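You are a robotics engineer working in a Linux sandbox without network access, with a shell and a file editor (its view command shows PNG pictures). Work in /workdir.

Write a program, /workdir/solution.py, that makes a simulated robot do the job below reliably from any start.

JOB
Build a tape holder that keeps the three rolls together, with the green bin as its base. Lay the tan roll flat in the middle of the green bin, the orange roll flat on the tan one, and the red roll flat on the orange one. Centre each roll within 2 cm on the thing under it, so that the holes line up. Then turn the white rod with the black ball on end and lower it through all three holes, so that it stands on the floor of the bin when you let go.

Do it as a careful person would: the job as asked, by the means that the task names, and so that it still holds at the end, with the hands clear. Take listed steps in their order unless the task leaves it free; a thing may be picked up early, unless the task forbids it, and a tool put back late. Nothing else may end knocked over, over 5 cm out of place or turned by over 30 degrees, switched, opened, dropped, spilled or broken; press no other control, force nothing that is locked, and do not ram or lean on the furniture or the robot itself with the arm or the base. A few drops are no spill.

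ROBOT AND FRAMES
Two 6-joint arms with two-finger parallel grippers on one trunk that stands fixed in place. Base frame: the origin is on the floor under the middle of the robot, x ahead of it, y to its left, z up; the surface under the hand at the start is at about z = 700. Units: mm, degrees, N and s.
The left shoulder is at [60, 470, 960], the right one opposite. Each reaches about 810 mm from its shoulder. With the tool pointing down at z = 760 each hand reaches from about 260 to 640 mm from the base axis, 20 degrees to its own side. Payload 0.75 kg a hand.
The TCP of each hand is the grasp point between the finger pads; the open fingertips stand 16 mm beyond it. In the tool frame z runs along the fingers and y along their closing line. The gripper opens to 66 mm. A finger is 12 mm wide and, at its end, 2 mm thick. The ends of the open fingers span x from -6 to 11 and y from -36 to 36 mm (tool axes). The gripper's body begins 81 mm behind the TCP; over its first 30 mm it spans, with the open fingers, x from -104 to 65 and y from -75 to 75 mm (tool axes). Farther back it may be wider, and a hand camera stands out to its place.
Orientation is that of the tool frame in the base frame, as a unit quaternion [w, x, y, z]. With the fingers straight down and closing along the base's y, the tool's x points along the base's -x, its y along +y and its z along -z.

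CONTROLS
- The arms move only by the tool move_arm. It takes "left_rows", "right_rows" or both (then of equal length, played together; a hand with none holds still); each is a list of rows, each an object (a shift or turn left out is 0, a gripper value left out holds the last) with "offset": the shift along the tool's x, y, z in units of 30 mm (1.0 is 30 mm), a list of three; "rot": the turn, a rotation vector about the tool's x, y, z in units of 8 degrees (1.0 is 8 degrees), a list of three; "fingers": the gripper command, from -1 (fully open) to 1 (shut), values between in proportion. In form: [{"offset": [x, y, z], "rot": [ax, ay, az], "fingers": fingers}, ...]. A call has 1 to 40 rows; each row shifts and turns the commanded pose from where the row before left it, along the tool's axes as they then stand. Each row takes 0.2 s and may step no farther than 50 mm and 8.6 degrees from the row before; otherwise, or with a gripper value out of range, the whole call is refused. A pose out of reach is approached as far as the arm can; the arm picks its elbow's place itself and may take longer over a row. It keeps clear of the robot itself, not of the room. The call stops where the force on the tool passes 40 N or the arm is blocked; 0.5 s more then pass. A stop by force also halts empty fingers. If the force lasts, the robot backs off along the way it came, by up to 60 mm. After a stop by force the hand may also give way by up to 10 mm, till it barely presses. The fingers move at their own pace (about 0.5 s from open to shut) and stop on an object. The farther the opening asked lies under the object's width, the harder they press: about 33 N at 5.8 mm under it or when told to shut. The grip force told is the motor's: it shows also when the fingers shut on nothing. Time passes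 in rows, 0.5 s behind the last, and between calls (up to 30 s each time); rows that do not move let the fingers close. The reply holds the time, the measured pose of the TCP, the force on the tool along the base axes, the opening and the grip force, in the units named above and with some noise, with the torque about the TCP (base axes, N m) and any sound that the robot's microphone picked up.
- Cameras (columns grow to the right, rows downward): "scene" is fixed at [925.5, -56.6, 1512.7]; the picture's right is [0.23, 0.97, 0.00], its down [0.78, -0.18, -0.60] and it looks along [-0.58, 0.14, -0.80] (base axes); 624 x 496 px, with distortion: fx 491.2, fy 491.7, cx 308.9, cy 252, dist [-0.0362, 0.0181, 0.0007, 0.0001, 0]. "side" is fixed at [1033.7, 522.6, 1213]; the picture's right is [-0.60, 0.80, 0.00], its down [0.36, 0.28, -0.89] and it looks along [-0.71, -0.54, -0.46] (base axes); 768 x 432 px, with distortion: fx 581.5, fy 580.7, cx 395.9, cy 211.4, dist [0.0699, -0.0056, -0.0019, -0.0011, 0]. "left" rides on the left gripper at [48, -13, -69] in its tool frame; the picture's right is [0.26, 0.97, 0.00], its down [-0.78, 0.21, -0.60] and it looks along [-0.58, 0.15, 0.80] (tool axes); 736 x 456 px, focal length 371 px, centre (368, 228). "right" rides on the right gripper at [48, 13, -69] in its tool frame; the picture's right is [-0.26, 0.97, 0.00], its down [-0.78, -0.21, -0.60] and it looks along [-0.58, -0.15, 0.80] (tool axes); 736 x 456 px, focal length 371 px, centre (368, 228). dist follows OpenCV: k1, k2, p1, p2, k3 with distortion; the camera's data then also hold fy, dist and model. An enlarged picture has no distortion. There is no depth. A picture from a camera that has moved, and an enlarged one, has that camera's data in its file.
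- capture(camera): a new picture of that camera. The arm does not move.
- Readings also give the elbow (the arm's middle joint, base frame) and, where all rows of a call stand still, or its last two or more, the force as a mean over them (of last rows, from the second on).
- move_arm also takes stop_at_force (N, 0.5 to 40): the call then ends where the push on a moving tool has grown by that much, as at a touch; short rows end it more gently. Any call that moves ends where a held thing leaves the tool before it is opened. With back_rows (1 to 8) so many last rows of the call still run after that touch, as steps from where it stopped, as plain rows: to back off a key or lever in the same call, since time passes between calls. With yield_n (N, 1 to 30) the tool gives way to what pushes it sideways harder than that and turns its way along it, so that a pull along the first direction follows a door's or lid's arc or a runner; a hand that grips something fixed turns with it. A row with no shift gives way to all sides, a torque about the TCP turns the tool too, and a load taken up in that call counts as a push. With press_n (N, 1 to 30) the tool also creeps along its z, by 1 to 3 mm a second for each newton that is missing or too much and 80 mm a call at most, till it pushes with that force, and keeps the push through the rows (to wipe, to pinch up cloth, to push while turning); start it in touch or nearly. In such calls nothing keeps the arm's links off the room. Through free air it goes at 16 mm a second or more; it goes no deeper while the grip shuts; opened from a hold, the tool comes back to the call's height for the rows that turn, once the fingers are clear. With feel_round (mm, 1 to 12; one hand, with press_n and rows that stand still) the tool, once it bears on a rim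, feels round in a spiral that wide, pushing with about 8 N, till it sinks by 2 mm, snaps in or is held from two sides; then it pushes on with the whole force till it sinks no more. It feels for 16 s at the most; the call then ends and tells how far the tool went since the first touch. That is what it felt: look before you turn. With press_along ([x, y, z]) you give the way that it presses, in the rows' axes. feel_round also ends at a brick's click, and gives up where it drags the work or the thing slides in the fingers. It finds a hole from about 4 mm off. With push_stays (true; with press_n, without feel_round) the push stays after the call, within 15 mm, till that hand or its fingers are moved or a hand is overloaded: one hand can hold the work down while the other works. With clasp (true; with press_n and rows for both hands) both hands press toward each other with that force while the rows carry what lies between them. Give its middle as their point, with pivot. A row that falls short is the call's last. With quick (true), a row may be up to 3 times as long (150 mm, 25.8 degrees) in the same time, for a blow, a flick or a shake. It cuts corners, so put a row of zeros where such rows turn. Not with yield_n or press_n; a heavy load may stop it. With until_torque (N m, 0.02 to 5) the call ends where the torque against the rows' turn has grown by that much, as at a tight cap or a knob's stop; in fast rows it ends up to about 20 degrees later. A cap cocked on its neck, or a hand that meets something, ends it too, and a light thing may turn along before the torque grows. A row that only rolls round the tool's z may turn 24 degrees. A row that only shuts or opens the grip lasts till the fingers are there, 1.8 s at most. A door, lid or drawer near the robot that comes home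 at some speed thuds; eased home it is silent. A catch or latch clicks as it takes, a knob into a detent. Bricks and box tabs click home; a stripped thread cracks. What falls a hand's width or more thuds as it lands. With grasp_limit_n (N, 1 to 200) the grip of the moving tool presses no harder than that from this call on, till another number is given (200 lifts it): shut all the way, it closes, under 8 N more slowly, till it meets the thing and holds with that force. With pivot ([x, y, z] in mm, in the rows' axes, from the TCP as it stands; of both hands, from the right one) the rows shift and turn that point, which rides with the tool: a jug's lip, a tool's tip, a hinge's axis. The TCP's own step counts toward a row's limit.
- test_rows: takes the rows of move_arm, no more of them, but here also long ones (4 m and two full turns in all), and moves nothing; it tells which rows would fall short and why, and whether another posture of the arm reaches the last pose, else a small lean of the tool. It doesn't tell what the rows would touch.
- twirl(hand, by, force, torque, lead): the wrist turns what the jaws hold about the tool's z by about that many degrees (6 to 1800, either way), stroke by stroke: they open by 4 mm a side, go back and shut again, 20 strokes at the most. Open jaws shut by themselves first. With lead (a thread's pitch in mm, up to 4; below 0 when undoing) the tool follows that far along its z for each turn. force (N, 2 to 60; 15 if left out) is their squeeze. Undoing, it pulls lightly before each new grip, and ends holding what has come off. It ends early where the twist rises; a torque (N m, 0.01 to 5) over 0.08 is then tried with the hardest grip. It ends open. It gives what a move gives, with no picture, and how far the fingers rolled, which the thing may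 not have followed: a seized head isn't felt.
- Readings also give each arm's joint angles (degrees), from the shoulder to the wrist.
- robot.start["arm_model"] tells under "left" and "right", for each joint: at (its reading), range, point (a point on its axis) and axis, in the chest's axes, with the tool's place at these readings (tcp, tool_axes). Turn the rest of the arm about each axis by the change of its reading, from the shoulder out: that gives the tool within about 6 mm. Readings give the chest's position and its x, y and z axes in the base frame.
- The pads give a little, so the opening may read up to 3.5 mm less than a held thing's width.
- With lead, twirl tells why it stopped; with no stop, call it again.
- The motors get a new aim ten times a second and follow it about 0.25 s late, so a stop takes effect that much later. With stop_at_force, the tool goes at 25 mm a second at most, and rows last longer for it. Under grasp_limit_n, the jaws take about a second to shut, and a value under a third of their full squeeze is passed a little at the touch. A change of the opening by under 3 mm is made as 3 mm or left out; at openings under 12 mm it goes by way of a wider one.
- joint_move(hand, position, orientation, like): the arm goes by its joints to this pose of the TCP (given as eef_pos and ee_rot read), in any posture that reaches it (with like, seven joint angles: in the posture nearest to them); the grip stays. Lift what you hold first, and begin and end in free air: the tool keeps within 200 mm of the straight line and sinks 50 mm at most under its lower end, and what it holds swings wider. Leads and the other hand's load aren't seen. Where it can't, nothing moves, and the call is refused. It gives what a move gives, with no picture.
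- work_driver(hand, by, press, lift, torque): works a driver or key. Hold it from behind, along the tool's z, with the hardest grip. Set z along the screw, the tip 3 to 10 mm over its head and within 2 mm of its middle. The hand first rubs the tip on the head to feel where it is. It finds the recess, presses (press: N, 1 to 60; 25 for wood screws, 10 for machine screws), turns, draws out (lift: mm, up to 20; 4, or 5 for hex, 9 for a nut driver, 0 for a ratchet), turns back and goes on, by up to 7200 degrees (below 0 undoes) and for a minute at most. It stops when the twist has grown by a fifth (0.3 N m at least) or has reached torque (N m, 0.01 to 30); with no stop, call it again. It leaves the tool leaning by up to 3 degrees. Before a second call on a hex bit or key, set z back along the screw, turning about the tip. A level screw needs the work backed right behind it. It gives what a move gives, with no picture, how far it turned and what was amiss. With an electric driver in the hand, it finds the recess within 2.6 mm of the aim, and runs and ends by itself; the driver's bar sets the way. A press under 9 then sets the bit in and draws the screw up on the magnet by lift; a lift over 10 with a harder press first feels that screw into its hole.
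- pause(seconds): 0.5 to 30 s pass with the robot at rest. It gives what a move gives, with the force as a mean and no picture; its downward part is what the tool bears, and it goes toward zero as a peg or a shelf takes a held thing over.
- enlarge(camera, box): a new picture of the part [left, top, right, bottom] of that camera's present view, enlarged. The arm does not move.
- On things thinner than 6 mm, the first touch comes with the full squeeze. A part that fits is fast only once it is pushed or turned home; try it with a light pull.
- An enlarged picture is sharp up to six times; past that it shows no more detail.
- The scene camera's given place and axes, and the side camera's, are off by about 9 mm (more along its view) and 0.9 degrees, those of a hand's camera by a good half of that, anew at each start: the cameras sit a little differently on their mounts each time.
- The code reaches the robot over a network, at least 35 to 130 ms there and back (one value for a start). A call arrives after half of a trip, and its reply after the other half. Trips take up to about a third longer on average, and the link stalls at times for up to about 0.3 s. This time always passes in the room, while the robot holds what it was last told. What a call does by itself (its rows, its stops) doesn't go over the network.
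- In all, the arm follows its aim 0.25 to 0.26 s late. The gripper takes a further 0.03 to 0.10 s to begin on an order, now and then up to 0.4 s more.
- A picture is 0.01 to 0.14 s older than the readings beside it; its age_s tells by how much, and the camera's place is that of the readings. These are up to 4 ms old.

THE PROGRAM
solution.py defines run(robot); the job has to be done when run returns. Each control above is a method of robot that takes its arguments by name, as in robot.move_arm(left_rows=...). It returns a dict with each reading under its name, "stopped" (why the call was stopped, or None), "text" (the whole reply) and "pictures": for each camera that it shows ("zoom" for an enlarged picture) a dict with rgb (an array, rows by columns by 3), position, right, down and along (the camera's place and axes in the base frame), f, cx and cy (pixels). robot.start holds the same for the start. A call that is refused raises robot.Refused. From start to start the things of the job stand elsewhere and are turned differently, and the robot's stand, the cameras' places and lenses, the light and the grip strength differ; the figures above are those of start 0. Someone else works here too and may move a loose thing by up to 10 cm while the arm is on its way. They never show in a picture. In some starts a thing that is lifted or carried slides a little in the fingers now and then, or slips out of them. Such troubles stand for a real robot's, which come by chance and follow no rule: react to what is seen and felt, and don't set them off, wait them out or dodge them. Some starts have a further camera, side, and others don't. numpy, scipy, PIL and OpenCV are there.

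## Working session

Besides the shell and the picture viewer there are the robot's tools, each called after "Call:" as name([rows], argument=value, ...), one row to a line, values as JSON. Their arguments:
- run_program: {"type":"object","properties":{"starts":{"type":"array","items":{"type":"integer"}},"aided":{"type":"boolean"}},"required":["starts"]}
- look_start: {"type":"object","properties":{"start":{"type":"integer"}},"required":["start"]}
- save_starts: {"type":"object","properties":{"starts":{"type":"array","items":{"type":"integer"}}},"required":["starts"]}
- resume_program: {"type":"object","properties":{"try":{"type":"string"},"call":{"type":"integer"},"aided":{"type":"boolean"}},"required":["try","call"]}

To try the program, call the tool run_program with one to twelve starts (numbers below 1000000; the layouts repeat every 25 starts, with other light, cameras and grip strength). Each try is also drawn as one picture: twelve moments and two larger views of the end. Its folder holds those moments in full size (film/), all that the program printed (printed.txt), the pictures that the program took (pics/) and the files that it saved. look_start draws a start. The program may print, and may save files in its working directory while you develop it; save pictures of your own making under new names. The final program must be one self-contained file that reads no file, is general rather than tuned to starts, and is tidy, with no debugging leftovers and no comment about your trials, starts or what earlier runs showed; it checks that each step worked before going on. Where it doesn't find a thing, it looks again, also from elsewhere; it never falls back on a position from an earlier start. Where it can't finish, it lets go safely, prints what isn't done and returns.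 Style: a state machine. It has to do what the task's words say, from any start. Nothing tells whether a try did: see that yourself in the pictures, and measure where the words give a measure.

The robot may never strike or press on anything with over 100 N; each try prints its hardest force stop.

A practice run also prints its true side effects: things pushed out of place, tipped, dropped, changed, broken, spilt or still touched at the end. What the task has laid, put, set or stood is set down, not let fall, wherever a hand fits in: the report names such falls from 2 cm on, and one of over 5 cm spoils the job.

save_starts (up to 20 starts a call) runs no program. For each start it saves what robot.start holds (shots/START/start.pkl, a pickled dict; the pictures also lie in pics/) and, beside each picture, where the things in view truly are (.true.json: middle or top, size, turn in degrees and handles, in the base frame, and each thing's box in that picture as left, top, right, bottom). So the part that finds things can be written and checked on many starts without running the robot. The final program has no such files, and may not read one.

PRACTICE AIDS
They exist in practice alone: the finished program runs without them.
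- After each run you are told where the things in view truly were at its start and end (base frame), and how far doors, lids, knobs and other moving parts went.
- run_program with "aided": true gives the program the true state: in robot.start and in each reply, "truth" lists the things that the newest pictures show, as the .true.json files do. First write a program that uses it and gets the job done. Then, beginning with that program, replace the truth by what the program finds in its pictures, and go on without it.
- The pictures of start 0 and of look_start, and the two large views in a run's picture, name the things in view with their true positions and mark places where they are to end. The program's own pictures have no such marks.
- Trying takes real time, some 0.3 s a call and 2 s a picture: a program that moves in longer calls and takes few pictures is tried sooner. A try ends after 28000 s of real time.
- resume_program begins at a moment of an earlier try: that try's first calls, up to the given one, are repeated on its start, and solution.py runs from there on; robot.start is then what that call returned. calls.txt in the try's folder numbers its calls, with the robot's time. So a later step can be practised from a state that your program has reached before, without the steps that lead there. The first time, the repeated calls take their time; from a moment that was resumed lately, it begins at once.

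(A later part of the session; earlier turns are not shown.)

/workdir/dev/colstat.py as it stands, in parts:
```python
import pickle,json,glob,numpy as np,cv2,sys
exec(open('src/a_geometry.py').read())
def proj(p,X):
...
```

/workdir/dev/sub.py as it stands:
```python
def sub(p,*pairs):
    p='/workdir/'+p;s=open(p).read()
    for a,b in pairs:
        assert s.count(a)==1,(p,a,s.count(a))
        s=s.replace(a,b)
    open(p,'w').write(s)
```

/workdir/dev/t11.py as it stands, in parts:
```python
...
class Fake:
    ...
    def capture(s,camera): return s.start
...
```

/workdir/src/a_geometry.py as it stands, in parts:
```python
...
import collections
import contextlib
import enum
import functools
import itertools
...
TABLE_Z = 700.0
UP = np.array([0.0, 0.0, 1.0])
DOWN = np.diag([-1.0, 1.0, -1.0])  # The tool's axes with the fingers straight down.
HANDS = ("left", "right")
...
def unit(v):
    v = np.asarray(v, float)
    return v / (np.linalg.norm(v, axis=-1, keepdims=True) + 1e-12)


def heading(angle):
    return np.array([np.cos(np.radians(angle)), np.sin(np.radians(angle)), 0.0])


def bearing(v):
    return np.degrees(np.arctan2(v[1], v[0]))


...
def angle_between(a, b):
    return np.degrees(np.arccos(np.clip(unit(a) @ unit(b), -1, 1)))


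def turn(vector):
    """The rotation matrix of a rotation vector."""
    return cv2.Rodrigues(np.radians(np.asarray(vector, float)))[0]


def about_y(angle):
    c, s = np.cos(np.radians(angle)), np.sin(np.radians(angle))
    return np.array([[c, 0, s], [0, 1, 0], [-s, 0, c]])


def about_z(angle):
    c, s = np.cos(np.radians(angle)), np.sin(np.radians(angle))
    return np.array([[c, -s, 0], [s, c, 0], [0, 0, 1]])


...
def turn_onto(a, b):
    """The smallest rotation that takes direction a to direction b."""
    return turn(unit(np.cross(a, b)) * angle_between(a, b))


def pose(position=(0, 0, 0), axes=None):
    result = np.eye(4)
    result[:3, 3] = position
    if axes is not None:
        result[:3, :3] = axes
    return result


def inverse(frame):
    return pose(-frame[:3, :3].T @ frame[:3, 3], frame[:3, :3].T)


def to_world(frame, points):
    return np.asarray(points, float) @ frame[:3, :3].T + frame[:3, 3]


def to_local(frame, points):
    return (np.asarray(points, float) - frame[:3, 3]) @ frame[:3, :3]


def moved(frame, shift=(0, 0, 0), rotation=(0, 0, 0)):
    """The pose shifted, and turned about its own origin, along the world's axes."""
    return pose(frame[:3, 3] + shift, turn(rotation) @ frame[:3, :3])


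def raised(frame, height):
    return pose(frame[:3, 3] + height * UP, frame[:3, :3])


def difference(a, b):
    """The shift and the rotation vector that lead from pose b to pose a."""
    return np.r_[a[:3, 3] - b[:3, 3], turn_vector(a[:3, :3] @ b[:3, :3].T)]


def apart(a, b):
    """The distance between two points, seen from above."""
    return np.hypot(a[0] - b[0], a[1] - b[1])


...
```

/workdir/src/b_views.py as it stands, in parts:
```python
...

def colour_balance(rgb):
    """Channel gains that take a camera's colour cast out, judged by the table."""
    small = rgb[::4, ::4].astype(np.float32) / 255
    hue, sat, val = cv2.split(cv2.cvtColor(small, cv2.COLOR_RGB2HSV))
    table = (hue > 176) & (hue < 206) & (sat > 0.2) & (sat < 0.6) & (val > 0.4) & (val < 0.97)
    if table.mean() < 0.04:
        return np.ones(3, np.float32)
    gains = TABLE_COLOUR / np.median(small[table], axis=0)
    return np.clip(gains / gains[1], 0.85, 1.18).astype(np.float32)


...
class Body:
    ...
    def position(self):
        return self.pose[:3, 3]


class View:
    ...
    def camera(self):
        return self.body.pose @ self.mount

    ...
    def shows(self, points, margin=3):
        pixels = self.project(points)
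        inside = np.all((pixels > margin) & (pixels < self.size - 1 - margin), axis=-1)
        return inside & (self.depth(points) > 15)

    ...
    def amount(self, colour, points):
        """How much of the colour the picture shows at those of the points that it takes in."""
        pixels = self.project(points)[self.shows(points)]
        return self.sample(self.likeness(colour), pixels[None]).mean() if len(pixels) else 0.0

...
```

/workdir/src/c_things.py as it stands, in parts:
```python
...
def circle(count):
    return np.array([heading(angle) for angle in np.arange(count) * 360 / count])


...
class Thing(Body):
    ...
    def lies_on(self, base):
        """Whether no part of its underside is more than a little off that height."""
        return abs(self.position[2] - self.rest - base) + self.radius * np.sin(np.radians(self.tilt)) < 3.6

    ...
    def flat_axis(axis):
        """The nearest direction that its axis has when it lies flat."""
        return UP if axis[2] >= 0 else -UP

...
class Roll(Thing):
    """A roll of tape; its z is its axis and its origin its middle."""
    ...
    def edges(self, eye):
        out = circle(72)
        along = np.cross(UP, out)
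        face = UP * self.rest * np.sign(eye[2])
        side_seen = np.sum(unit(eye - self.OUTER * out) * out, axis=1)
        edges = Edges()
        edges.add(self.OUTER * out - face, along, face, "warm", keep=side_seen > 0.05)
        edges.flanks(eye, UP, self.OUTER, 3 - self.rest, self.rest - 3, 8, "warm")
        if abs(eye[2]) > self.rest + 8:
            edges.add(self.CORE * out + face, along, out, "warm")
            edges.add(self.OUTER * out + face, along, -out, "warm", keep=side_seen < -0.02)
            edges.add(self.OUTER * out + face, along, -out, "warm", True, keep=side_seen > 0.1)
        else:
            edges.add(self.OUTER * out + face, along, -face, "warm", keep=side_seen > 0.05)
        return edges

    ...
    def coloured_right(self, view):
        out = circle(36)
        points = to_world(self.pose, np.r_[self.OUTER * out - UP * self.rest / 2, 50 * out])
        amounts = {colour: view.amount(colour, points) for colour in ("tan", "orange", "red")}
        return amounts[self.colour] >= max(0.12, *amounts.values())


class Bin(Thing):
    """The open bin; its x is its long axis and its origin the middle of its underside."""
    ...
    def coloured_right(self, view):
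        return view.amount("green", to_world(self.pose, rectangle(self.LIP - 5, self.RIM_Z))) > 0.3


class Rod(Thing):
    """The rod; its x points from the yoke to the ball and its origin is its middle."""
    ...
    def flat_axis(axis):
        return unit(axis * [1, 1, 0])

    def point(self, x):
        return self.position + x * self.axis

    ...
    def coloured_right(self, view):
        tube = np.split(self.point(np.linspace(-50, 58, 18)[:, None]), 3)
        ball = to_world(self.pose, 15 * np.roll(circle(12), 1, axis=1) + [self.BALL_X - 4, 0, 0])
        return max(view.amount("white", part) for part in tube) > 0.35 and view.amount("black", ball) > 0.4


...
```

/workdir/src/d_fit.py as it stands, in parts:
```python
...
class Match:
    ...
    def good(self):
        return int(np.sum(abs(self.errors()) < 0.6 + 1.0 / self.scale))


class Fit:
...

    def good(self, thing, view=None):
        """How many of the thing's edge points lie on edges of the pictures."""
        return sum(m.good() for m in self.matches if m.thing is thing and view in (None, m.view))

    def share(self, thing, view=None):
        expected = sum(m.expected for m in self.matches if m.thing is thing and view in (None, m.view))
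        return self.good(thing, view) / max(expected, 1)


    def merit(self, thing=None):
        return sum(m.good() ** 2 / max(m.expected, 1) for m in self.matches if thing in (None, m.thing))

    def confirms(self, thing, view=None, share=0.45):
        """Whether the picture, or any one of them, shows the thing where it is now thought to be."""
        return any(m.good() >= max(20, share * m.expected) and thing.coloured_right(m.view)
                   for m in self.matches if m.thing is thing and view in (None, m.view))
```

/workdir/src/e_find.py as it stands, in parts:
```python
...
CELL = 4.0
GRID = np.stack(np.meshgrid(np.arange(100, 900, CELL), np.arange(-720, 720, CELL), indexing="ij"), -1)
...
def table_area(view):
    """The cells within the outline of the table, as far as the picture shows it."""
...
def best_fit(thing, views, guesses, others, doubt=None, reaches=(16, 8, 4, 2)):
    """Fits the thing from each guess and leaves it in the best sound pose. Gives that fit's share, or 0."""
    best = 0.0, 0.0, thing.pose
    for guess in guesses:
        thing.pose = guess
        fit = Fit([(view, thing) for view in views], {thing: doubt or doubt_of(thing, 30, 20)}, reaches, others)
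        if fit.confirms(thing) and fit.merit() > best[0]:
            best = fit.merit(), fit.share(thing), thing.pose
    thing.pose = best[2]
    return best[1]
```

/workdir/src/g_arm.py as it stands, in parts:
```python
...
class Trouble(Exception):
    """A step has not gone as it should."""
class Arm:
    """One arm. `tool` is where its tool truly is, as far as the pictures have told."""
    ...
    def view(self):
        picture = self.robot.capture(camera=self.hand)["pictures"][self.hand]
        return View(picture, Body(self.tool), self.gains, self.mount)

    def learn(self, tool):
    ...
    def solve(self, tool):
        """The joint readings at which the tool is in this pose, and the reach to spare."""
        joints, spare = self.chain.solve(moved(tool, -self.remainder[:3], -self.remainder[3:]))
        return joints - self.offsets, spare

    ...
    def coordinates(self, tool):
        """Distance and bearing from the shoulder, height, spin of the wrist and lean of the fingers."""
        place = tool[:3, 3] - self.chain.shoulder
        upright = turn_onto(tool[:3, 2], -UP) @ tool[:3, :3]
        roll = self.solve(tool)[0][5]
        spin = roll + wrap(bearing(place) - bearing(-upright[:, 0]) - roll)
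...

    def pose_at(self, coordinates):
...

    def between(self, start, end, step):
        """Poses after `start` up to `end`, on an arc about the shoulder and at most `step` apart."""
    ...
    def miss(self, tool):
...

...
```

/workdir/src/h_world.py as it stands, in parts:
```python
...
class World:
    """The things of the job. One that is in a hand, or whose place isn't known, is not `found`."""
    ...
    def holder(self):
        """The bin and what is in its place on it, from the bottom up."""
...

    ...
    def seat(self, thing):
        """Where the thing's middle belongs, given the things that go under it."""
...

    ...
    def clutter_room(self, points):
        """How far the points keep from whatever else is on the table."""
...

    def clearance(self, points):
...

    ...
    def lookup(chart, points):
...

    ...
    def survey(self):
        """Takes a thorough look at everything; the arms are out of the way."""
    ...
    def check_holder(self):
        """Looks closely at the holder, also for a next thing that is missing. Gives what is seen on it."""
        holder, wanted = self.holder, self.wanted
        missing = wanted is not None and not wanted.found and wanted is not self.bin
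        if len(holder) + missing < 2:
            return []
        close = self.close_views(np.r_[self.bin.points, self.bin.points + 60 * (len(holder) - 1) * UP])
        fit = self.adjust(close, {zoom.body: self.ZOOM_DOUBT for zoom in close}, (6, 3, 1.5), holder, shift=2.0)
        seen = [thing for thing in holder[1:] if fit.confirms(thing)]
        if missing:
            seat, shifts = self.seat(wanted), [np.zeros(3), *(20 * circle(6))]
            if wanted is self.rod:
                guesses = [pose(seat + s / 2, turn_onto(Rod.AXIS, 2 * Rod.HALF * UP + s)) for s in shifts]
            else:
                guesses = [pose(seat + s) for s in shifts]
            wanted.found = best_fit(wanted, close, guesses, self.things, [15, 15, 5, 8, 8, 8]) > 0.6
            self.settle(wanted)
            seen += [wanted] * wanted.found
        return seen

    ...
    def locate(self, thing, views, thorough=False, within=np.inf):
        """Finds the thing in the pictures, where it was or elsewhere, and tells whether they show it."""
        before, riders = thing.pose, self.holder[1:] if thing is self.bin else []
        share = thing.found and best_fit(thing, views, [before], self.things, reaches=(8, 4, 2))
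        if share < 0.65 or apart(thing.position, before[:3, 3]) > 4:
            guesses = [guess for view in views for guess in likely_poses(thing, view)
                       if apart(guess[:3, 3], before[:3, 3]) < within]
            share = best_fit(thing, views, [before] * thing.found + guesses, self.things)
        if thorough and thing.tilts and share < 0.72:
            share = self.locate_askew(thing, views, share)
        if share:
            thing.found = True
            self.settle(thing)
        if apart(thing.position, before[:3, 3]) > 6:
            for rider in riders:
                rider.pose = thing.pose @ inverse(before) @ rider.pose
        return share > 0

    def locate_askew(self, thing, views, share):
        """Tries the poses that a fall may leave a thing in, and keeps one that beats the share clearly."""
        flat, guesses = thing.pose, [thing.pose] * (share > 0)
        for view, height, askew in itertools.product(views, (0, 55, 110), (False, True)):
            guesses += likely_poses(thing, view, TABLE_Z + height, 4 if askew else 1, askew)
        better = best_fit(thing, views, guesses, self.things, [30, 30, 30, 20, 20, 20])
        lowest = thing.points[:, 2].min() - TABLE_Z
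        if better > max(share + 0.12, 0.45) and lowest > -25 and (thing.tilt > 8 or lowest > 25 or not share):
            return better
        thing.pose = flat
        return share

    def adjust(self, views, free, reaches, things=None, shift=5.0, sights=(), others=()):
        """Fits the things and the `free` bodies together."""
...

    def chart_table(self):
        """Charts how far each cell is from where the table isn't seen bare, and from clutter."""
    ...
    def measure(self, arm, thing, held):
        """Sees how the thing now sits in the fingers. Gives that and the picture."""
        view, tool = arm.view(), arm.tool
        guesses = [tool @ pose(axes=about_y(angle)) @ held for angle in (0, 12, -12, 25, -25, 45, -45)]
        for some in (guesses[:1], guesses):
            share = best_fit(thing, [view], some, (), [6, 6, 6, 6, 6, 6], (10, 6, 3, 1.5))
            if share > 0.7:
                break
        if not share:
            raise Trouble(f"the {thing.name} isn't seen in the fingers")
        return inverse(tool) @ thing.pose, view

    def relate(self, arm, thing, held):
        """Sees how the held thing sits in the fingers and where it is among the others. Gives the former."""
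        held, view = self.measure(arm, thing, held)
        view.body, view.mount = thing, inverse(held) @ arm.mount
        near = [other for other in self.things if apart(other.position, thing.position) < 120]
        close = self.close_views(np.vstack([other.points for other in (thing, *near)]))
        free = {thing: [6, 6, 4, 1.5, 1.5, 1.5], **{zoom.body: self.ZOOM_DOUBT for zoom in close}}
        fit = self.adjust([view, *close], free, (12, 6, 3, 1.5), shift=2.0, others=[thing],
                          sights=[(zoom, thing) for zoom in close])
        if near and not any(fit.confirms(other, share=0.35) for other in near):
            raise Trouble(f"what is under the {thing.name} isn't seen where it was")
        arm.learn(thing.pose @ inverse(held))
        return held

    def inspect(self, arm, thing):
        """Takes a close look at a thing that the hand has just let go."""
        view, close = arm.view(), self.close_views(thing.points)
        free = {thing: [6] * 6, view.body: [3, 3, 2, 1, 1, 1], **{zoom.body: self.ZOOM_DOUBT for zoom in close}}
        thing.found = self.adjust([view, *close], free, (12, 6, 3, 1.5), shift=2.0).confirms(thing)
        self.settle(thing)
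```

```bash
cd /workdir/dev && cat sub.py && python3 - <<'E'
from sub import sub
sub('src/a_geometry.py',
('''def difference(a, b):''','''def backed(tool, distance):
    """The tool's pose drawn back along its fingers."""
    return tool @ pose(-distance * UP)


def difference(a, b):'''),
('import contextlib\n','import contextlib\nimport copy\n'))
sub('src/b_views.py',
('''def colour_balance(rgb):
    """Channel gains that take a camera's colour cast out, judged by the table."""''','''def colour_balance(rgb, gains=(1, 1, 1)):
    """Channel gains that take a camera's colour cast out, judged by the table if that is in view."""'''),
('return np.ones(3, np.float32)','return np.float32(gains)'))
sub('src/c_things.py',
('''        out = circle(72)
        along = np.cross(UP, out)''','''        out = circle(72 if np.linalg.norm(eye) > 160 else 180)
        along = np.cross(UP, out)'''),
('''        return max(view.amount("white", part) for part in tube) > 0.35 and view.amount("black", ball) > 0.4''',
'''        return (max(view.amount("white", part) for part in tube) > 0.35
                and (view.amount("black", ball) > 0.4 or not view.shows(ball).all()))'''))
sub('src/d_fit.py',
('''        return self.good(thing, view) / max(expected, 1)


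    def merit''','''        return self.good(thing, view) / max(expected, 1)

    def merit'''),
('''    def good(self, thing, view=None):
        """How many of the thing's edge points lie on edges of the pictures."""
        return sum(m.good() for m in self.matches if m.thing is thing and view in (None, m.view))

    def share(self, thing, view=None):
        expected = sum(m.expected for m in self.matches if m.thing is thing and view in (None, m.view))
        return self.good(thing, view) / max(expected, 1)

    def merit(self, thing=None):
        return sum(m.good() ** 2 / max(m.expected, 1) for m in self.matches if thing in (None, m.thing))

    def confirms(self, thing, view=None, share=0.45):
        """Whether the picture, or any one of them, shows the thing where it is now thought to be."""
        return any(m.good() >= max(20, share * m.expected) and thing.coloured_right(m.view)
                   for m in self.matches if m.thing is thing and view in (None, m.view))
''','''    def share(self):
        """The share of the models' edge points that lie on edges of the pictures."""
        return sum(m.good() for m in self.matches) / max(sum(m.expected for m in self.matches), 1)

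    def merit(self):
        return sum(m.good() ** 2 / max(m.expected, 1) for m in self.matches)

    def witnesses(self, thing, share=0.45):
        """The views that show the thing's edges where it is now thought to be."""
        return [m.view for m in self.matches if m.thing is thing and m.good() >= max(20, share * m.expected)]

'''))
sub('src/e_find.py',
('''    best = 0.0, 0.0, thing.pose
''','''    best, known = (0.0, 0.0, thing.pose), thing.position
'''),
('''        if fit.confirms(thing) and fit.merit() > best[0]:
            best = fit.merit(), fit.share(thing), thing.pose
''','''        stayed = np.linalg.norm(thing.position - known) < 20  # Elsewhere, its colours have to tell it from others.
        if fit.merit() > best[0] and any(stayed or thing.coloured_right(view) for view in fit.witnesses(thing)):
            best = fit.merit(), fit.share(), thing.pose
'''))
sub('src/g_arm.py',
('''        picture = self.robot.capture(camera=self.hand)["pictures"][self.hand]
''','''        picture = self.robot.capture(camera=self.hand)["pictures"][self.hand]
        self.gains = colour_balance(picture["rgb"], self.gains)
'''))
sub('src/h_world.py',
('if fit.confirms(thing)]','if fit.witnesses(thing)]'),
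('any(fit.confirms(other, share=0.35) for other in near)','any(fit.witnesses(other, share=0.35) for other in near)'),
('''        thing.found = self.adjust([view, *close], free, (12, 6, 3, 1.5), shift=2.0).confirms(thing)
''','''        thing.found = bool(self.adjust([view, *close], free, (12, 6, 3, 1.5), shift=2.0).witnesses(thing))
'''),
('''                       if apart(guess[:3, 3], before[:3, 3]) < within]
''','''                       if apart(guess[:3, 3], before[:3, 3]) < within and not self.under_bin(thing, guess)]
'''),
('''    def locate_askew(''','''    def under_bin(self, thing, place):
        """Whether that place on the table is taken by the bin."""
        return (thing is not self.bin and self.bin.found
                and np.all(abs(to_local(self.bin.pose, place[:3, 3])[:2]) < Bin.BODY))

    def locate_askew('''),
('''        for some in (guesses[:1], guesses):
''','''        for some in (guesses[:1], guesses):
            thing.pose = guesses[0]
'''))
E
cat > /workdir/src/i_plan.py <<'E'


# ---------------------------------------------------------------- planning a move

Grip = collections.namedtuple("Grip", "opening least most force")
WALL = Grip(opening=44, least=13, most=23, force=200)  # A roll by its wall, one finger in the hole.
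FACES = Grip(opening=66, least=42, most=53, force=200)  # A roll that stands on edge.
TUBE = Grip(opening=38, least=20, most=29, force=200)
BALL = Grip(opening=56, least=35, most=44, force=10)  # So light that the rod pivots and comes to hang.
PAD = np.array([3.0, 0, 0])  # The middle between the finger pads, in the tool frame.
FINGERTIP = 16.0
LEANS = (0, 10, -10, 20, -20, 30, -30, 42, -42)
MOST_LAG = 22.0  # How far off plumb the fingers' friction may keep the hanging rod.
TOPPLING = 42.0  # A roll that stood on edge is let go at this tilt, from which it sinks flat.
HAND_BODY = np.array([*itertools.product(np.linspace(-104, 65, 6), np.linspace(-75, 75, 5), (-81, -111)),
                      *itertools.product((30, 70), (-35, 0, 35), (-50,)),
                      *itertools.product((-50, 50), (-50, 50), (-150, -200))], float)
# The two lower rolls have little play in the bin. Each goes in tilted, nudges one long wall with
# its low side and then comes level: height over its seat, shift toward that wall, and tilt.
INTO_THE_BIN = {
    "tan roll": ((74, 0, 8), (53, 0, 8), (51, 8, 8), (36, 5, 5), (22, 2.5, 0), (-1, 2.5, 0)),
    "orange roll": ((30, 0, 8), (7, 0, 8), (6.5, 8, 8), (2.5, 4.5, 3), (-1.5, 3, 0)),
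}


@functools.cache
def finger_points(opening):
    tip, root = np.array([FINGERTIP, -1.3, 8.5, 1.5]), np.array([-55, -19, 22, 23])
    return np.array([(x, side * (opening / 2 + thickness), z) for z, back, front, thickness in np.linspace(tip, root, 9)
                     for x in (back, front) for side in (-1, 1)])


def wall_grasps(roll, most_lean):
    """For each way of holding the wall, the tool's poses round the ring, in the roll's frame."""
    face = np.eye(3) if roll.axis[2] > 0 else DOWN
    for side, lean in itertools.product((90, -90), LEANS):
        if abs(lean) <= most_lean:
            half = max(33 - 0.57 * abs(lean), 13) / 2  # Leaning fingers wedge in the ring if they go deep.
            first = (pose([roll.WALL_MIDDLE, 0, roll.rest - half], about_z(side) @ DOWN @ about_y(lean))
                     @ pose(-PAD - UP * (FINGERTIP - half / np.cos(np.radians(lean)))))
            yield [pose(axes=face @ about_z(angle)) @ first for angle in range(0, 360, 15)]


def face_grasps(roll):
    """The tool's poses across the two faces of a roll on edge, in the roll's frame."""
    for side in (90, -90):
        first = pose([roll.WALL_MIDDLE, 0, 0], about_y(-90) @ about_z(side)) @ pose(-PAD)
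        yield [pose(axes=about_z(angle)) @ first for angle in range(0, 360, 10)]


def rod_grasps(rod, grip):
    """The tool's poses at the ball or across the middle of the tube, in the rod's frame."""
    middle, sways = (rod.point(rod.BALL_X), (0, 8, -8)) if grip is BALL else (rod.position, (0, 12, -12, 24, -24))
    for yaw, lean in itertools.product(range(0, 360, 30 if rod.tilt > 78 else 180), LEANS):
        attitudes = {sway: about_z(bearing(rod.axis) + yaw) @ DOWN @ turn([sway, 0, 0]) @ about_y(lean)
                     for sway in sways}
        yield [inverse(rod.pose) @ pose(middle, axes) @ pose(-PAD - UP * (2 + abs(sway) / 4))
               for sway, axes in attitudes.items()]


class Move:
    """One arm's taking of one thing, to put it in the holder or, if `spot` is a pose, on the table there."""

    def __init__(self, world, arm, thing, grip, grasp):
        self.world, self.arm, self.thing, self.grip, self.grasp = world, arm, thing, grip, grasp
        self.held, self.hanging, self.spot = inverse(grasp), grip is BALL, None
        self.opening = 30 if grip is WALL and world.under_bin(thing, thing.pose) else grip.opening
        self.yaw, self.side, self.setbacks, self.least_ease = 0.0, 1, 0, 0.0

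    @property
    def into_bin(self):
        return self.spot is None and self.thing.name in INTO_THE_BIN

    @property
    def holds(self):
        return self.grip.least < self.arm.width < self.grip.most

    def rate(self, tools, opening):
        """How well the arm takes the poses and the hand fits in at the last of them."""
        ease = 30.0
        for tool in reversed(tools):
            ease = min(ease, self.arm.ease(tool))
            if ease < self.least_ease:
                return -np.inf
        fingers, body = to_world(tools[-1], finger_points(opening)), to_world(tools[-1], HAND_BODY)
        room = min(self.world.room(fingers, self.thing) - 2, self.world.room(body) - 8, body[:, 2].min() - TABLE_Z - 12)
        if room < self.least_ease / 3 or fingers[:, 2].min() < TABLE_Z + 2.5:
            return -np.inf
        tidy = self.world.clutter_room(np.r_[fingers, body])
        lean = angle_between(tools[-1][:3, 2], -UP)
        awkward = 0.3 * lean + (0.025 if self.grip is WALL else 0.008) * lean ** 2
        return ease + 1.5 * min(room, 15) + 2 * min(tidy, 15) - awkward

    # Taking it

    @property
    def pick(self):
        return self.thing.pose @ self.grasp

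    def way_up(self):
        """The tool's poses as it lifts the thing. The rod's ball rises on an arc, toward the foot if need be."""
        pick, rod = self.pick, self.thing
        if not self.hanging:
            return [raised(pick, 35)]
        under = [other.points[:, 2].max() for other in self.world.things
                 if other is not rod and apart(other.position, rod.position) < 0.7 * other.radius]
        rise = max(max(under, default=TABLE_Z) + Rod.HALF + Rod.BALL_X + 30 - pick[2, 3], 35)
        tops = {pull: moved(pick, rise * UP - pull * rod.axis * [1, 1, 0]) for pull in (0, 80, 160)}
        pull = max(tops, key=lambda pull: min(self.arm.ease(tops[pull]), 10))
        return [moved(pick, rise * np.sin(a) * UP - pull * (1 - np.cos(a)) * rod.axis * [1, 1, 0])
                for a in np.radians((15, 35, 60, 90))]

    def rate_pick(self):
        pick = self.pick
        if pick[2, 2] > -0.5 or self.arm.ease(pick) < self.least_ease:
            return -np.inf
        in_sight = self.grip is BALL and self.held[0, 0] > 0  # The camera looks toward the tool's -x.
        return self.rate([backed(pick, 90), self.way_up()[-1], pick], self.opening) + 12 * in_sight

    # Turning the rod on end

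    @property
    def hang(self):
        """The angle between the fingers and the rod."""
        return np.degrees(np.arctan2(self.held[0, 0], -self.held[2, 0]))

    def hung(self, tool, lag):
        """The rod's pose once it has swung in the fingers till it is no more than `lag` off plumb."""
        rod = tool @ self.held
        swing = turn(unit(np.cross(rod[:3, 0], UP)) * max(angle_between(rod[:3, 0], UP) - lag, 0))
        ball = to_world(rod, Rod.BALL_X * Rod.AXIS)
        return pose(ball, swing) @ moved(rod, -ball)

    def best_hang(self):
        """The merit of the best angle between the fingers and the rod for putting it down, and that angle."""
        trial, hangs, merits = copy.copy(self), np.arange(0, 73, 6), []
        for hang in hangs:
            axes = about_y(90 - hang)
            trial.held = pose(PAD + 2 * UP - Rod.BALL_X * axes[:, 0], axes)
            merits.append(max(trial.rate_drop() for trial.yaw, trial.side in trial.turns()))
        return max(zip(np.minimum.reduce([merits[:-2], merits[1:-1], merits[2:]]), hangs[1:-1]))

    def turning_place(self, hang):
        """An upright pose nearby from which the tool can lean well past `hang` with the rod hanging free."""
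        arm, options = self.arm, []
        here = arm.coordinates(arm.tool)
        height = TABLE_Z + Rod.HALF + Rod.BALL_X + 40 - arm.chain.shoulder[2]
        for distance, swing, spin in itertools.product(
                range(340, 600, 50), here[1] + np.arange(-40, 41, 10), (-150, -120, -90, 90, 120, 150)):
            upright = arm.pose_at([distance, swing, height, spin, 0, 0, 0])
            tools = [upright @ pose(axes=about_y(hang + more)) for more in (-10, 10, MOST_LAG + 4)]
            ease = min(arm.ease(tool) for tool in tools)
            if ease > 0:
                room = min(self.world.clearance(np.r_[to_world(tool, HAND_BODY), self.load(tool)]) for tool in tools)
                bare = self.world.lookup(self.world.bare, upright[None, :3, 3])[0]
                detour = 0.05 * arm.miss(upright) + 0.03 * abs(spin - here[3]) - 0.1 * abs(spin)
                options.append((min(ease, 20) + 2 * min(room, 34) + 0.3 * min(bare, 80) - detour, upright))
        if not options:
            raise Trouble(f"the {arm.hand} arm has no room to turn the rod")
        return max(options, key=lambda option: option[0])[1]

    # Putting it down

    @property
    def goal(self):
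        """Where the thing's middle is to end."""
        if self.spot is None:
            return self.world.seat(self.thing)
        height = Rod.HALF if self.grip is BALL else self.thing.rest
        if self.grip is FACES:
            height = heading(TOPPLING) @ [height, Roll.OUTER - 1, 0]
        return np.r_[self.spot[:2, 3], TABLE_Z + height]

    @property
    def is_down(self):
        if self.grip is WALL:
            return self.thing.lies_on(self.goal[2] - self.thing.rest)
        return self.thing.position[2] < self.goal[2] + 2.5

    def holding(self, middle, yaw):
        """The tool's pose in which the thing is at `middle` and lies or stands as it is to."""
        axis = DOWN @ self.held[:3, :3] @ self.thing.AXIS
        aim = UP if self.grip is BALL else self.thing.flat_axis(axis)
        if self.grip is FACES:
            aim = heading(TOPPLING) @ [self.side * UP, unit(axis * [1, 1, 0]), np.zeros(3)]
        axes = about_z(yaw) @ turn_onto(axis, aim) @ DOWN
        return pose(middle - axes @ self.held[:3, 3], axes)

    def way_down(self):
        """The tool's poses from over the goal down to it."""
        world, middle = self.world, self.goal
        if not self.into_bin:
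            tool = self.holding(middle, self.yaw)
            heights = (164, 110, -3.5) if self.grip is BALL and self.spot is None else (30, 10, -1.5)
            return [raised(tool, height) for height in heights]
        tool = self.holding(middle, bearing(world.bin.pose[:3, 0]) + self.yaw)
        across = self.side * world.bin.pose[:3, 1]
        return [pose(middle + height * UP + shift * across, turn(tilt * np.cross(UP, across))) @ moved(tool, -middle)
                for height, shift, tilt in INTO_THE_BIN[self.thing.name]]

    def turns(self):
        """The yaws of the tool, and the sides to tilt to, with which the thing can be put down."""
        if self.into_bin:  # A flat of the roll is in the fingers; two other flats have to face the long walls.
            return itertools.product(range(0, 360, 36), (1, -1))
        if self.grip is TUBE:
            axis = self.holding(UP, 0)[:3, :3] @ self.held[:3, 0]
            return [(bearing(self.spot[:3, 0]) - bearing(axis), 1)]
        return itertools.product(range(0, 360, 15), (1, -1) if self.grip is FACES else (1,))

    def rate_drop(self):
        way = self.way_down()
        eye = way[0] @ self.arm.mount
        holes_in_sight = self.grip is BALL and angle_between(eye[:3, 2], way[0][:3, 3] - 250 * UP - eye[:3, 3]) < 42
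        return self.rate(way, self.grip.most) + 10 * holes_in_sight

    def choose_drop(self, start):
        """Settles on the best way to put the thing down, coming from the pose `start`. Gives its merit."""
        if self.hanging:
            return self.best_hang()[0]
        spin, options = self.arm.coordinates(start)[3], []
        for self.yaw, self.side in self.turns():
            merit = self.rate_drop()
            if merit > -np.inf:
                merit -= 0.06 * abs(self.arm.coordinates(self.way_down()[0])[3] - spin)
            options.append((merit, self.yaw, self.side))
        merit, self.yaw, self.side = max(options)
        return merit

    def load(self, tool):
        """Points on the thing while the tool holds it in that pose."""
        frames = [self.hung(tool, lag) for lag in (0, MOST_LAG)] if self.hanging else [tool @ self.held]
        return np.vstack([to_world(frame, self.thing.hull) for frame in frames])


def route(world, arm, end, load=None, margin=32):
    """A low way for the tool to a pose over `end` that keeps the hand and its load clear of everything."""
    start = arm.tool
    hand = np.r_[finger_points(round(max(arm.opening, arm.width))), HAND_BODY]

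    def room(tool):
        return world.clearance(to_world(tool, hand) if load is None else np.r_[to_world(tool, hand), load(tool)])

    def height_range(tool):
        lifts = [lift for lift in range(0, 260, 8) if lift == 0 or arm.ease(raised(tool, lift)) > -6]
        lift = next((lift for lift in lifts if room(raised(tool, lift)) >= margin), None)
        if lift is None:
            lift = max(lifts, key=lambda lift: round(room(raised(tool, lift))))
        passable = tool is start or room(raised(tool, lift)) > 6 and arm.ease(raised(tool, lift)) > -12
        return tool[2, 3] + np.array([lift, lifts[-1]]) if passable else None

    first, last = arm.coordinates(start), arm.coordinates(end)
    for lean, bulge in itertools.product((1, 0), (0, -60, 60, -130)):
        via = arm.pose_at((first + last) / 2 * [1, 1, 1, 1, lean, lean, lean] + bulge * np.eye(7)[0])
        tools = [start, *arm.between(start, via, 22), *arm.between(via, end, 22)]
        ranges = list(itertools.takewhile(lambda found: found is not None, map(height_range, tools)))
        if len(ranges) == len(tools):
            (floors, ceilings), steps = np.transpose(ranges), np.arange(len(tools))
            heights = np.minimum(np.max(floors - 14 * abs(steps - steps[:, None]), axis=1), ceilings)
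            return [raised(tool, height - tool[2, 3]) for tool, height in zip(tools, heights)]
    raise Trouble(f"the {arm.hand} arm has no clear way to where it is to go")


class Planner:
    """Chooses moves. It shuns the tool's poses in `failed`, from which earlier moves went wrong."""

    def __init__(self, world, arms, failed):
        self.world, self.arms, self.failed = world, arms, failed
        self.drops, self.most_lean = {}, 0

    def choose(self, thing):
        """The next move that brings the thing toward its place. Upright fingers hold a roll best."""
        blocker = self.world.blocker(thing)
        flat_enough = thing is self.world.rod or thing.tilt < (7 if thing.name in INTO_THE_BIN else 45)
        for self.most_lean in (20, 42):
            if blocker:
                move = self.relay(blocker, onward=False)
            else:
                move = flat_enough and self.direct(thing)[1] or self.relay(thing)
            move = move or not flat_enough and self.relay(thing, onward=False)
            if move:
                move.least_ease = -6.0  # Once under way, it is carried through even if it gets a little tight.
                return move
        return None

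    def kinds(self, thing, to_table):
        """Grips, each with a list of grasps that hold the thing alike."""
        if isinstance(thing, Rod):
            grip = TUBE if to_table and thing.tilt < 45 else BALL
            return [(grip, grasps) for grasps in rod_grasps(thing, grip)]
        if thing.tilt > 45:
            return [(FACES, grasps) for grasps in face_grasps(thing)]
        return [(WALL, grasps) for grasps in wall_grasps(thing, self.most_lean)]

    def best_pick(self, arm, thing, grip, grasps):
        def merit(move):
            alike = sum(np.linalg.norm(difference(move.pick, tool)) < 30 for tool in self.failed)
            return move.rate_pick() - 20 * alike

        moves = [Move(self.world, arm, thing, grip, grasp) for grasp in grasps]
        return max(((merit(move), move) for move in moves), key=lambda option: option[0])

    def direct(self, thing):
        """The best single move of the thing into the holder, with its merit."""
        best = -np.inf, None
        for arm, (kind, (grip, grasps)) in itertools.product(self.arms, enumerate(self.kinds(thing, False))):
            key = arm, grip is BALL or (kind, self.most_lean)
            if self.drops.get(key, 0) > -np.inf:
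                merit, move = self.best_pick(arm, thing, grip, grasps)
                if merit > -np.inf:
                    if key not in self.drops:
                        self.drops[key] = move.choose_drop(move.pick)
                    best = max(best, (merit + self.drops[key], move), key=lambda option: option[0])
        return best

    def spots(self, thing):
        """Poses in which the thing would lie on bare table with room round it, the handiest first."""
        world, spots = self.world, []
        for place, yaw in itertools.product(GRID[::6, ::6].reshape(-1, 2), thing.yaws[::4]):
            spot = pose([*place, TABLE_Z + thing.rest], about_z(yaw))
            handle = to_world(spot, [Rod.BALL_X * (thing is world.rod), 0, 0])
            reach = min(apart(handle, arm.chain.shoulder) for arm in self.arms)
            if 260 < reach < 620 and world.lookup(world.bare, spot[None, :3, 3]) > 20:
                points = to_world(spot, thing.hull)
                if world.lookup(world.bare, points).min() > 10 and world.room(points, thing) > 24:
                    spots.append((apart(place, thing.position) + 0.5 * apart(handle, world.bin.position), spot))
        return [spot for _, spot in sorted(spots, key=lambda option: option[0])]

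    def relay(self, thing, onward=True):
        """A move of the thing to a spot on the table; if `onward`, to one from which it can go into the holder."""
        picks = [self.best_pick(arm, thing, *kind) for arm in self.arms for kind in self.kinds(thing, True)]
        picks = sorted((pick for pick in picks if pick[0] > -np.inf), key=lambda pick: -pick[0])[:10]
        here, options = thing.pose, []
        for spot in self.spots(thing)[:300] if picks else ():
            thing.pose = spot
            further = self.direct(thing)[0] if onward else 0.0
            thing.pose = here
            for merit, move in picks if further > -np.inf else ():
                move = copy.copy(move)
                move.spot = spot
                merit += further + move.choose_drop(move.pick)
                if merit > -np.inf:
                    options.append((merit, move))
            if len({id(move.spot) for _, move in options}) >= 8:
                break
        return max(options, key=lambda option: option[0], default=(-np.inf, None))[1]

    def divert(self, move):
        """Gives a move that is under way a spot on the table as its goal, and tells whether there is one."""
        for move.spot in self.spots(move.thing):
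            if move.choose_drop(move.arm.tool) > -np.inf:
                return True
        return False


def parking_pose(world, arm):
    """A pose near the shoulder in which the arm hides little of the table."""
    outward = np.sign(arm.chain.shoulder[1])
    table = np.array(list(itertools.product(range(320, 640, 75), range(-400, 401, 80), [TABLE_Z + 40])), float)

    def hiding(tool):
        elbow, wrist, _ = arm.chain.links(arm.solve(tool)[0])
        links = np.r_[np.linspace(elbow, wrist, 6), np.linspace(wrist, tool[:3, 3], 5)]
        total = 0.0
        for view in world.views.values():
            eye = view.camera[:3, 3]
            off = np.linalg.norm(np.cross(unit(table - eye)[:, None], links - eye), axis=-1).min(1)
            total += np.exp(-(off / 110) ** 2).sum()
        return total + 0.01 * abs(arm.coordinates(tool)[1])

    return min((arm.pose_at([270, outward * swing, 40, 0, 0, 0, 0]) for swing in (-5, 20, 45, 70)), key=hiding)


def lookouts(arm):
    """Poses from which the hand's camera takes in the table."""
    inward = -np.sign(arm.chain.shoulder[1])
    return [arm.pose_at([300, inward * swing, 20, 0, 0, 0, 0]) for swing in (20, 55)]
E
cat > t12.py <<'E'
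import sys;sys.path.insert(0,'/workdir/dev')
from t11 import *
def desc(m):
    if m is None: return 'NONE'
    a=m.arm;c=a.coordinates(m.pick);s=f"{a.hand[0]} pick r{c[0]:.0f} spin{c[3]:.0f} lean{c[4]:.0f},{c[5]:.0f} e{a.ease(m.pick):.0f}"
    if m.hanging:
        merit,h=m.best_hang();return s+f' hang {h} merit {merit:.0f}'
    m.choose_drop(m.pick);w=m.way_down();d=a.coordinates(w[-1])
    return s+f" -> r{d[0]:.0f} spin{d[3]:.0f} e{min(a.ease(t) for t in w):.0f}"+(f' SPOT{m.spot[:2,3]}' if m.spot is not None else '')
for n in map(int,sys.argv[1:]):
    r=Fake(n);W=World(r);W.survey()
    sh=(r.T['bin'].position-W.bin.position)*[1,1,0]
    for b in(*W.things,*(v.body for v in W.views.values())): b.pose=moved(b.pose,sh)
    W.chart_table();arms=[Arm(r,h) for h in HANDS]
    for th in W.order[1:]:
        cells=np.linalg.norm(GRID-th.position[:2],axis=-1)<95
        for k in range(3):
            t0=time.time();m=Planner(W,arms,[]).choose(th)
            print(n,th.name[:3],desc(m),'%.0fs'%(time.time()-t0))
            if m is None or m.spot is None: break
            th.pose=m.spot
        th.pose=pose(W.seat(th));th.laid=True
        b=((W.bare>0)|cells).astype(np.uint8)
        b&=np.max([table_area(v) for v in W.views.values()],axis=0);W.bare=CELL*cv2.distanceTransform(b,cv2.DIST_L2,3)
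E
cd /workdir; (python3 dev/t12.py $(seq 0 12) > /tmp/p1.txt 2>&1 &) ; python3 dev/t12.py $(seq 13 24) > /tmp/p2.txt 2>&1; sleep 20; cat /tmp/p1.txt /tmp/p2.txt
```

```text
def sub(p,*pairs):
    p='/workdir/'+p;s=open(p).read()
    for a,b in pairs:
        assert s.count(a)==1,(p,a,s.count(a))
        s=s.replace(a,b)
    open(p,'w').write(s)
0 tan l pick r416 spin-112 lean-0,-0 e50 -> r571 spin-132 e24 0s
0 ora r pick r409 spin-115 lean-0,20 e40 -> r617 spin-143 e31 0s
0 red r pick r654 spin159 lean0,30 e32 -> r622 spin149 e49 0s
0 rod l pick r526 spin-77 lean-0,0 e69 hang 24 merit 76 0s
1 tan l pick r344 spin-75 lean0,-0 e30 -> r565 spin-78 e30 0s
1 ora r pick r447 spin-46 lean0,0 e59 -> r536 spin39 e40 1s
1 red r pick r559 spin-20 lean-0,0 e36 -> r545 spin-24 e41 0s
1 rod l pick r535 spin16 lean0,-0 e60 hang 18 merit 81 0s
2 tan l pick r465 spin58 lean0,0 e64 -> r554 spin-64 e42 0s
2 ora r pick r392 spin113 lean-0,0 e44 -> r564 spin51 e31 0s
2 red r pick r561 spin-56 lean0,-0 e35 -> r491 spin-63 e94 0s
2 rod l pick r493 spin-1 lean0,0 e72 hang 36 merit 66 0s
3 tan l pick r389 spin55 lean0,0 e42 -> r525 spin48 e70 0s
3 ora r pick r471 spin-37 lean-0,-0 e67 -> r550 spin132 e45 0s
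3 red r pick r589 spin131 lean0,10 e29 -> r550 spin125 e55 0s
3 rod l pick r433 spin32 lean0,-0 e53 hang 6 merit 86 0s
4 tan l pick r438 spin66 lean-0,-10 e49 -> r615 spin19 e14 0s
4 ora r pick r406 spin-60 lean-0,0 e47 -> r550 spin-51 e45 0s
4 red r pick r560 spin108 lean0,-0 e35 -> r556 spin109 e30 0s
4 rod l pick r551 spin62 lean-8,0 e68 hang 48 merit 53 0s
5 tan l pick r348 spin-107 lean-0,0 e31 -> r556 spin16 e39 0s
5 ora r pick r442 spin-52 lean-0,0 e58 -> r543 spin-51 e53 SPOT[340. -48.] 7s
5 ora l pick r560 spin-43 lean0,0 e36 -> r528 spin-126 e67 0s
5 red r pick r555 spin-24 lean-0,0 e40 -> r465 spin-30 e64 SPOT[340. -72.] 3s
5 red l pick r565 spin-93 lean0,0 e30 -> r524 spin-88 e61 0s
5 rod l pick r496 spin-136 lean-8,10 e72 hang 30 merit 71 0s
6 tan l pick r379 spin52 lean0,0 e39 -> r563 spin134 e33 0s
6 ora r pick r374 spin-44 lean-0,0 e39 -> r524 spin38 e51 0s
6 red r pick r560 spin-37 lean-0,0 e36 -> r521 spin-41 e64 0s
6 rod l pick r598 spin-154 lean0,10 e21 hang 18 merit 79 0s
7 tan l pick r477 spin47 lean-0,0 e68 -> r567 spin-75 e28 0s
7 ora r pick r378 spin111 lean0,-0 e40 -> r564 spin37 e31 0s
7 red r pick r589 spin133 lean0,10 e29 -> r501 spin130 e74 0s
7 rod l pick r600 spin68 lean-8,-20 e42 hang 42 merit 60 0s
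8 tan l pick r460 spin54 lean-0,-0 e63 -> r535 spin-25 e35 0s
8 ora r pick r499 spin-49 lean0,-20 e45 -> r621 spin34 e30 0s
8 red r pick r551 spin91 lean-0,20 e41 -> r619 spin148 e24 0s
8 rod l pick r603 spin-106 lean12,10 e40 -> r507 spin-39 e60 SPOT[508. 240.] 2s
8 rod l pick r445 spin-46 lean0,0 e56 hang 24 merit 76 0s
9 tan l pick r336 spin-83 lean-0,-0 e28 -> r470 spin-73 e67 0s
9 ora l pick r553 spin92 lean0,-0 e43 -> r384 spin110 e46 1s
9 red r pick r603 spin-131 lean0,10 e14 -> r502 spin-127 e60 SPOT[364. -24.] 2s
9 red l pick r561 spin28 lean0,0 e34 -> r414 spin20 e79 0s
9 rod l pick r556 spin151 lean8,10 e42 hang 6 merit 88 0s
10 tan r pick r518 spin132 lean0,-0 e56 -> r439 spin102 e58 1s
10 ora r pick r346 spin-81 lean-0,0 e31 -> r529 spin-80 e60 0s
10 red r pick r530 spin-86 lean-0,0 e65 -> r529 spin-86 e57 0s
10 rod l pick r534 spin-32 lean0,0 e61 -> r564 spin119 e31 SPOT[436.  48.] 1s
10 rod r pick r583 spin48 lean-8,-10 e55 hang 6 merit 88 0s
11 tan l pick r374 spin-120 lean-0,-0 e38 -> r532 spin-73 e63 0s
11 ora r pick r480 spin-65 lean-0,-0 e70 -> r565 spin81 e30 0s
11 red r pick r602 spin-135 lean0,10 e17 -> r576 spin-136 e34 0s
11 rod l pick r592 spin-119 lean8,-0 e27 hang 6 merit 88 0s
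12 tan l pick r431 spin57 lean0,-0 e54 -> r562 spin-75 e34 0s
12 ora r pick r441 spin120 lean-0,-0 e58 -> r560 spin39 e35 0s
12 red r pick r571 spin-78 lean-0,-10 e31 -> r489 spin-81 e96 0s
12 rod l pick r547 spin-22 lean0,0 e48 hang 36 merit 61 0s
13 tan l pick r389 spin-109 lean0,-0 e42 -> r553 spin-71 e42 0s
13 ora r pick r484 spin30 lean0,10 e81 -> r596 spin-141 e26 0s
13 red l pick r655 spin-20 lean-0,-30 e32 -> r486 spin-32 e36 0s
13 rod l pick r541 spin-61 lean-0,0 e54 hang 12 merit 84 0s
14 tan l pick r437 spin54 lean0,0 e56 -> r569 spin28 e27 0s
14 ora r pick r420 spin-97 lean0,10 e53 -> r597 spin-126 e18 0s
14 red r pick r609 spin155 lean0,20 e33 -> r610 spin149 e33 0s
14 rod l pick r617 spin103 lean-8,10 e3 hang 24 merit 76 0s
15 tan l pick r306 spin-71 lean-0,10 e35 -> r567 spin-128 e49 0s
15 ora r pick r359 spin114 lean0,20 e32 -> r639 spin152 e16 0s
15 red r pick r581 spin146 lean0,20 e56 -> r636 spin143 e4 0s
15 rod l pick r437 spin1 lean-0,-0 e54 hang 42 merit 60 0s
16 tan l pick r381 spin-109 lean0,-0 e40 -> r548 spin-64 e47 0s
16 ora r pick r474 spin-55 lean-0,-0 e68 -> r549 spin54 e34 0s
16 red r pick r536 spin139 lean0,0 e43 -> r551 spin140 e35 0s
16 rod l pick r624 spin43 lean-24,0 e17 -> r566 spin139 e28 SPOT[556. 192.] 2s
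16 rod l pick r512 spin-47 lean8,0 e61 hang 12 merit 85 0s
17 tan l pick r418 spin65 lean0,0 e50 -> r570 spin30 e26 0s
17 ora r pick r443 spin131 lean0,-0 e58 -> r547 spin-37 e48 0s
17 red r pick r561 spin-70 lean-0,0 e34 -> r533 spin-76 e52 0s
17 rod l pick r574 spin109 lean-8,0 e47 hang 24 merit 76 0s
18 tan l pick r376 spin-122 lean-0,-0 e39 -> r534 spin-62 e62 0s
18 ora r pick r415 spin-97 lean0,10 e51 -> r597 spin-130 e20 0s
18 red r pick r543 spin-127 lean-0,10 e72 -> r601 spin-137 e10 0s
18 rod l pick r569 spin140 lean-0,10 e51 hang 6 merit 85 0s
19 tan l pick r500 spin49 lean-0,-0 e76 -> r564 spin-61 e31 0s
19 ora r pick r417 spin125 lean0,0 e51 -> r554 spin119 e41 0s
19 red r pick r546 spin108 lean0,0 e49 -> r553 spin126 e33 0s
19 rod l pick r674 spin131 lean-24,19 e9 -> r535 spin-81 e44 SPOT[484. 144.] 5s
19 rod l pick r529 spin-90 lean-0,10 e64 hang 36 merit 61 0s
20 tan l pick r340 spin86 lean0,0 e29 -> r476 spin46 e60 0s
20 ora r pick r340 spin-73 lean-0,10 e43 -> r593 spin-127 e23 0s
20 red r pick r573 spin137 lean0,10 e47 -> r596 spin128 e11 0s
20 rod l pick r567 spin146 lean0,0 e28 hang 6 merit 88 0s
21 tan l pick r418 spin-125 lean-0,-0 e50 -> r552 spin-75 e44 0s
21 ora r pick r492 spin-45 lean0,0 e74 -> r566 spin40 e30 0s
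21 red r pick r556 spin43 lean0,-0 e39 -> r553 spin-72 e33 0s
21 rod l pick r556 spin-66 lean8,-0 e64 hang 12 merit 85 0s
22 tan l pick r400 spin-121 lean-0,-0 e45 -> r550 spin51 e46 0s
22 ora r pick r432 spin-41 lean-0,0 e55 -> r539 spin128 e57 0s
22 red r pick r520 spin130 lean0,-0 e60 -> r543 spin131 e43 0s
22 rod l pick r625 spin-117 lean12,10 e20 -> r543 spin-46 e27 SPOT[508. 168.] 4s
22 rod l pick r488 spin-53 lean8,0 e51 hang 30 merit 67 0s
23 tan l pick r469 spin105 lean-0,20 e64 -> r617 spin146 e33 0s
23 ora r pick r442 spin-63 lean0,-0 e58 -> r535 spin25 e35 0s
23 red r pick r556 spin34 lean-0,-0 e39 -> r546 spin-8 e40 0s
23 rod l pick r558 spin11 lean0,-10 e64 hang 48 merit 53 0s
24 tan l pick r422 spin46 lean0,-0 e52 -> r557 spin33 e39 0s
24 ora r pick r416 spin-62 lean-0,0 e50 -> r549 spin1 e46 0s
24 red r pick r515 spin-70 lean-0,0 e80 -> r556 spin-4 e30 0s
24 rod l pick r606 spin-129 lean8,20 e50 hang 18 merit 81 0s
```

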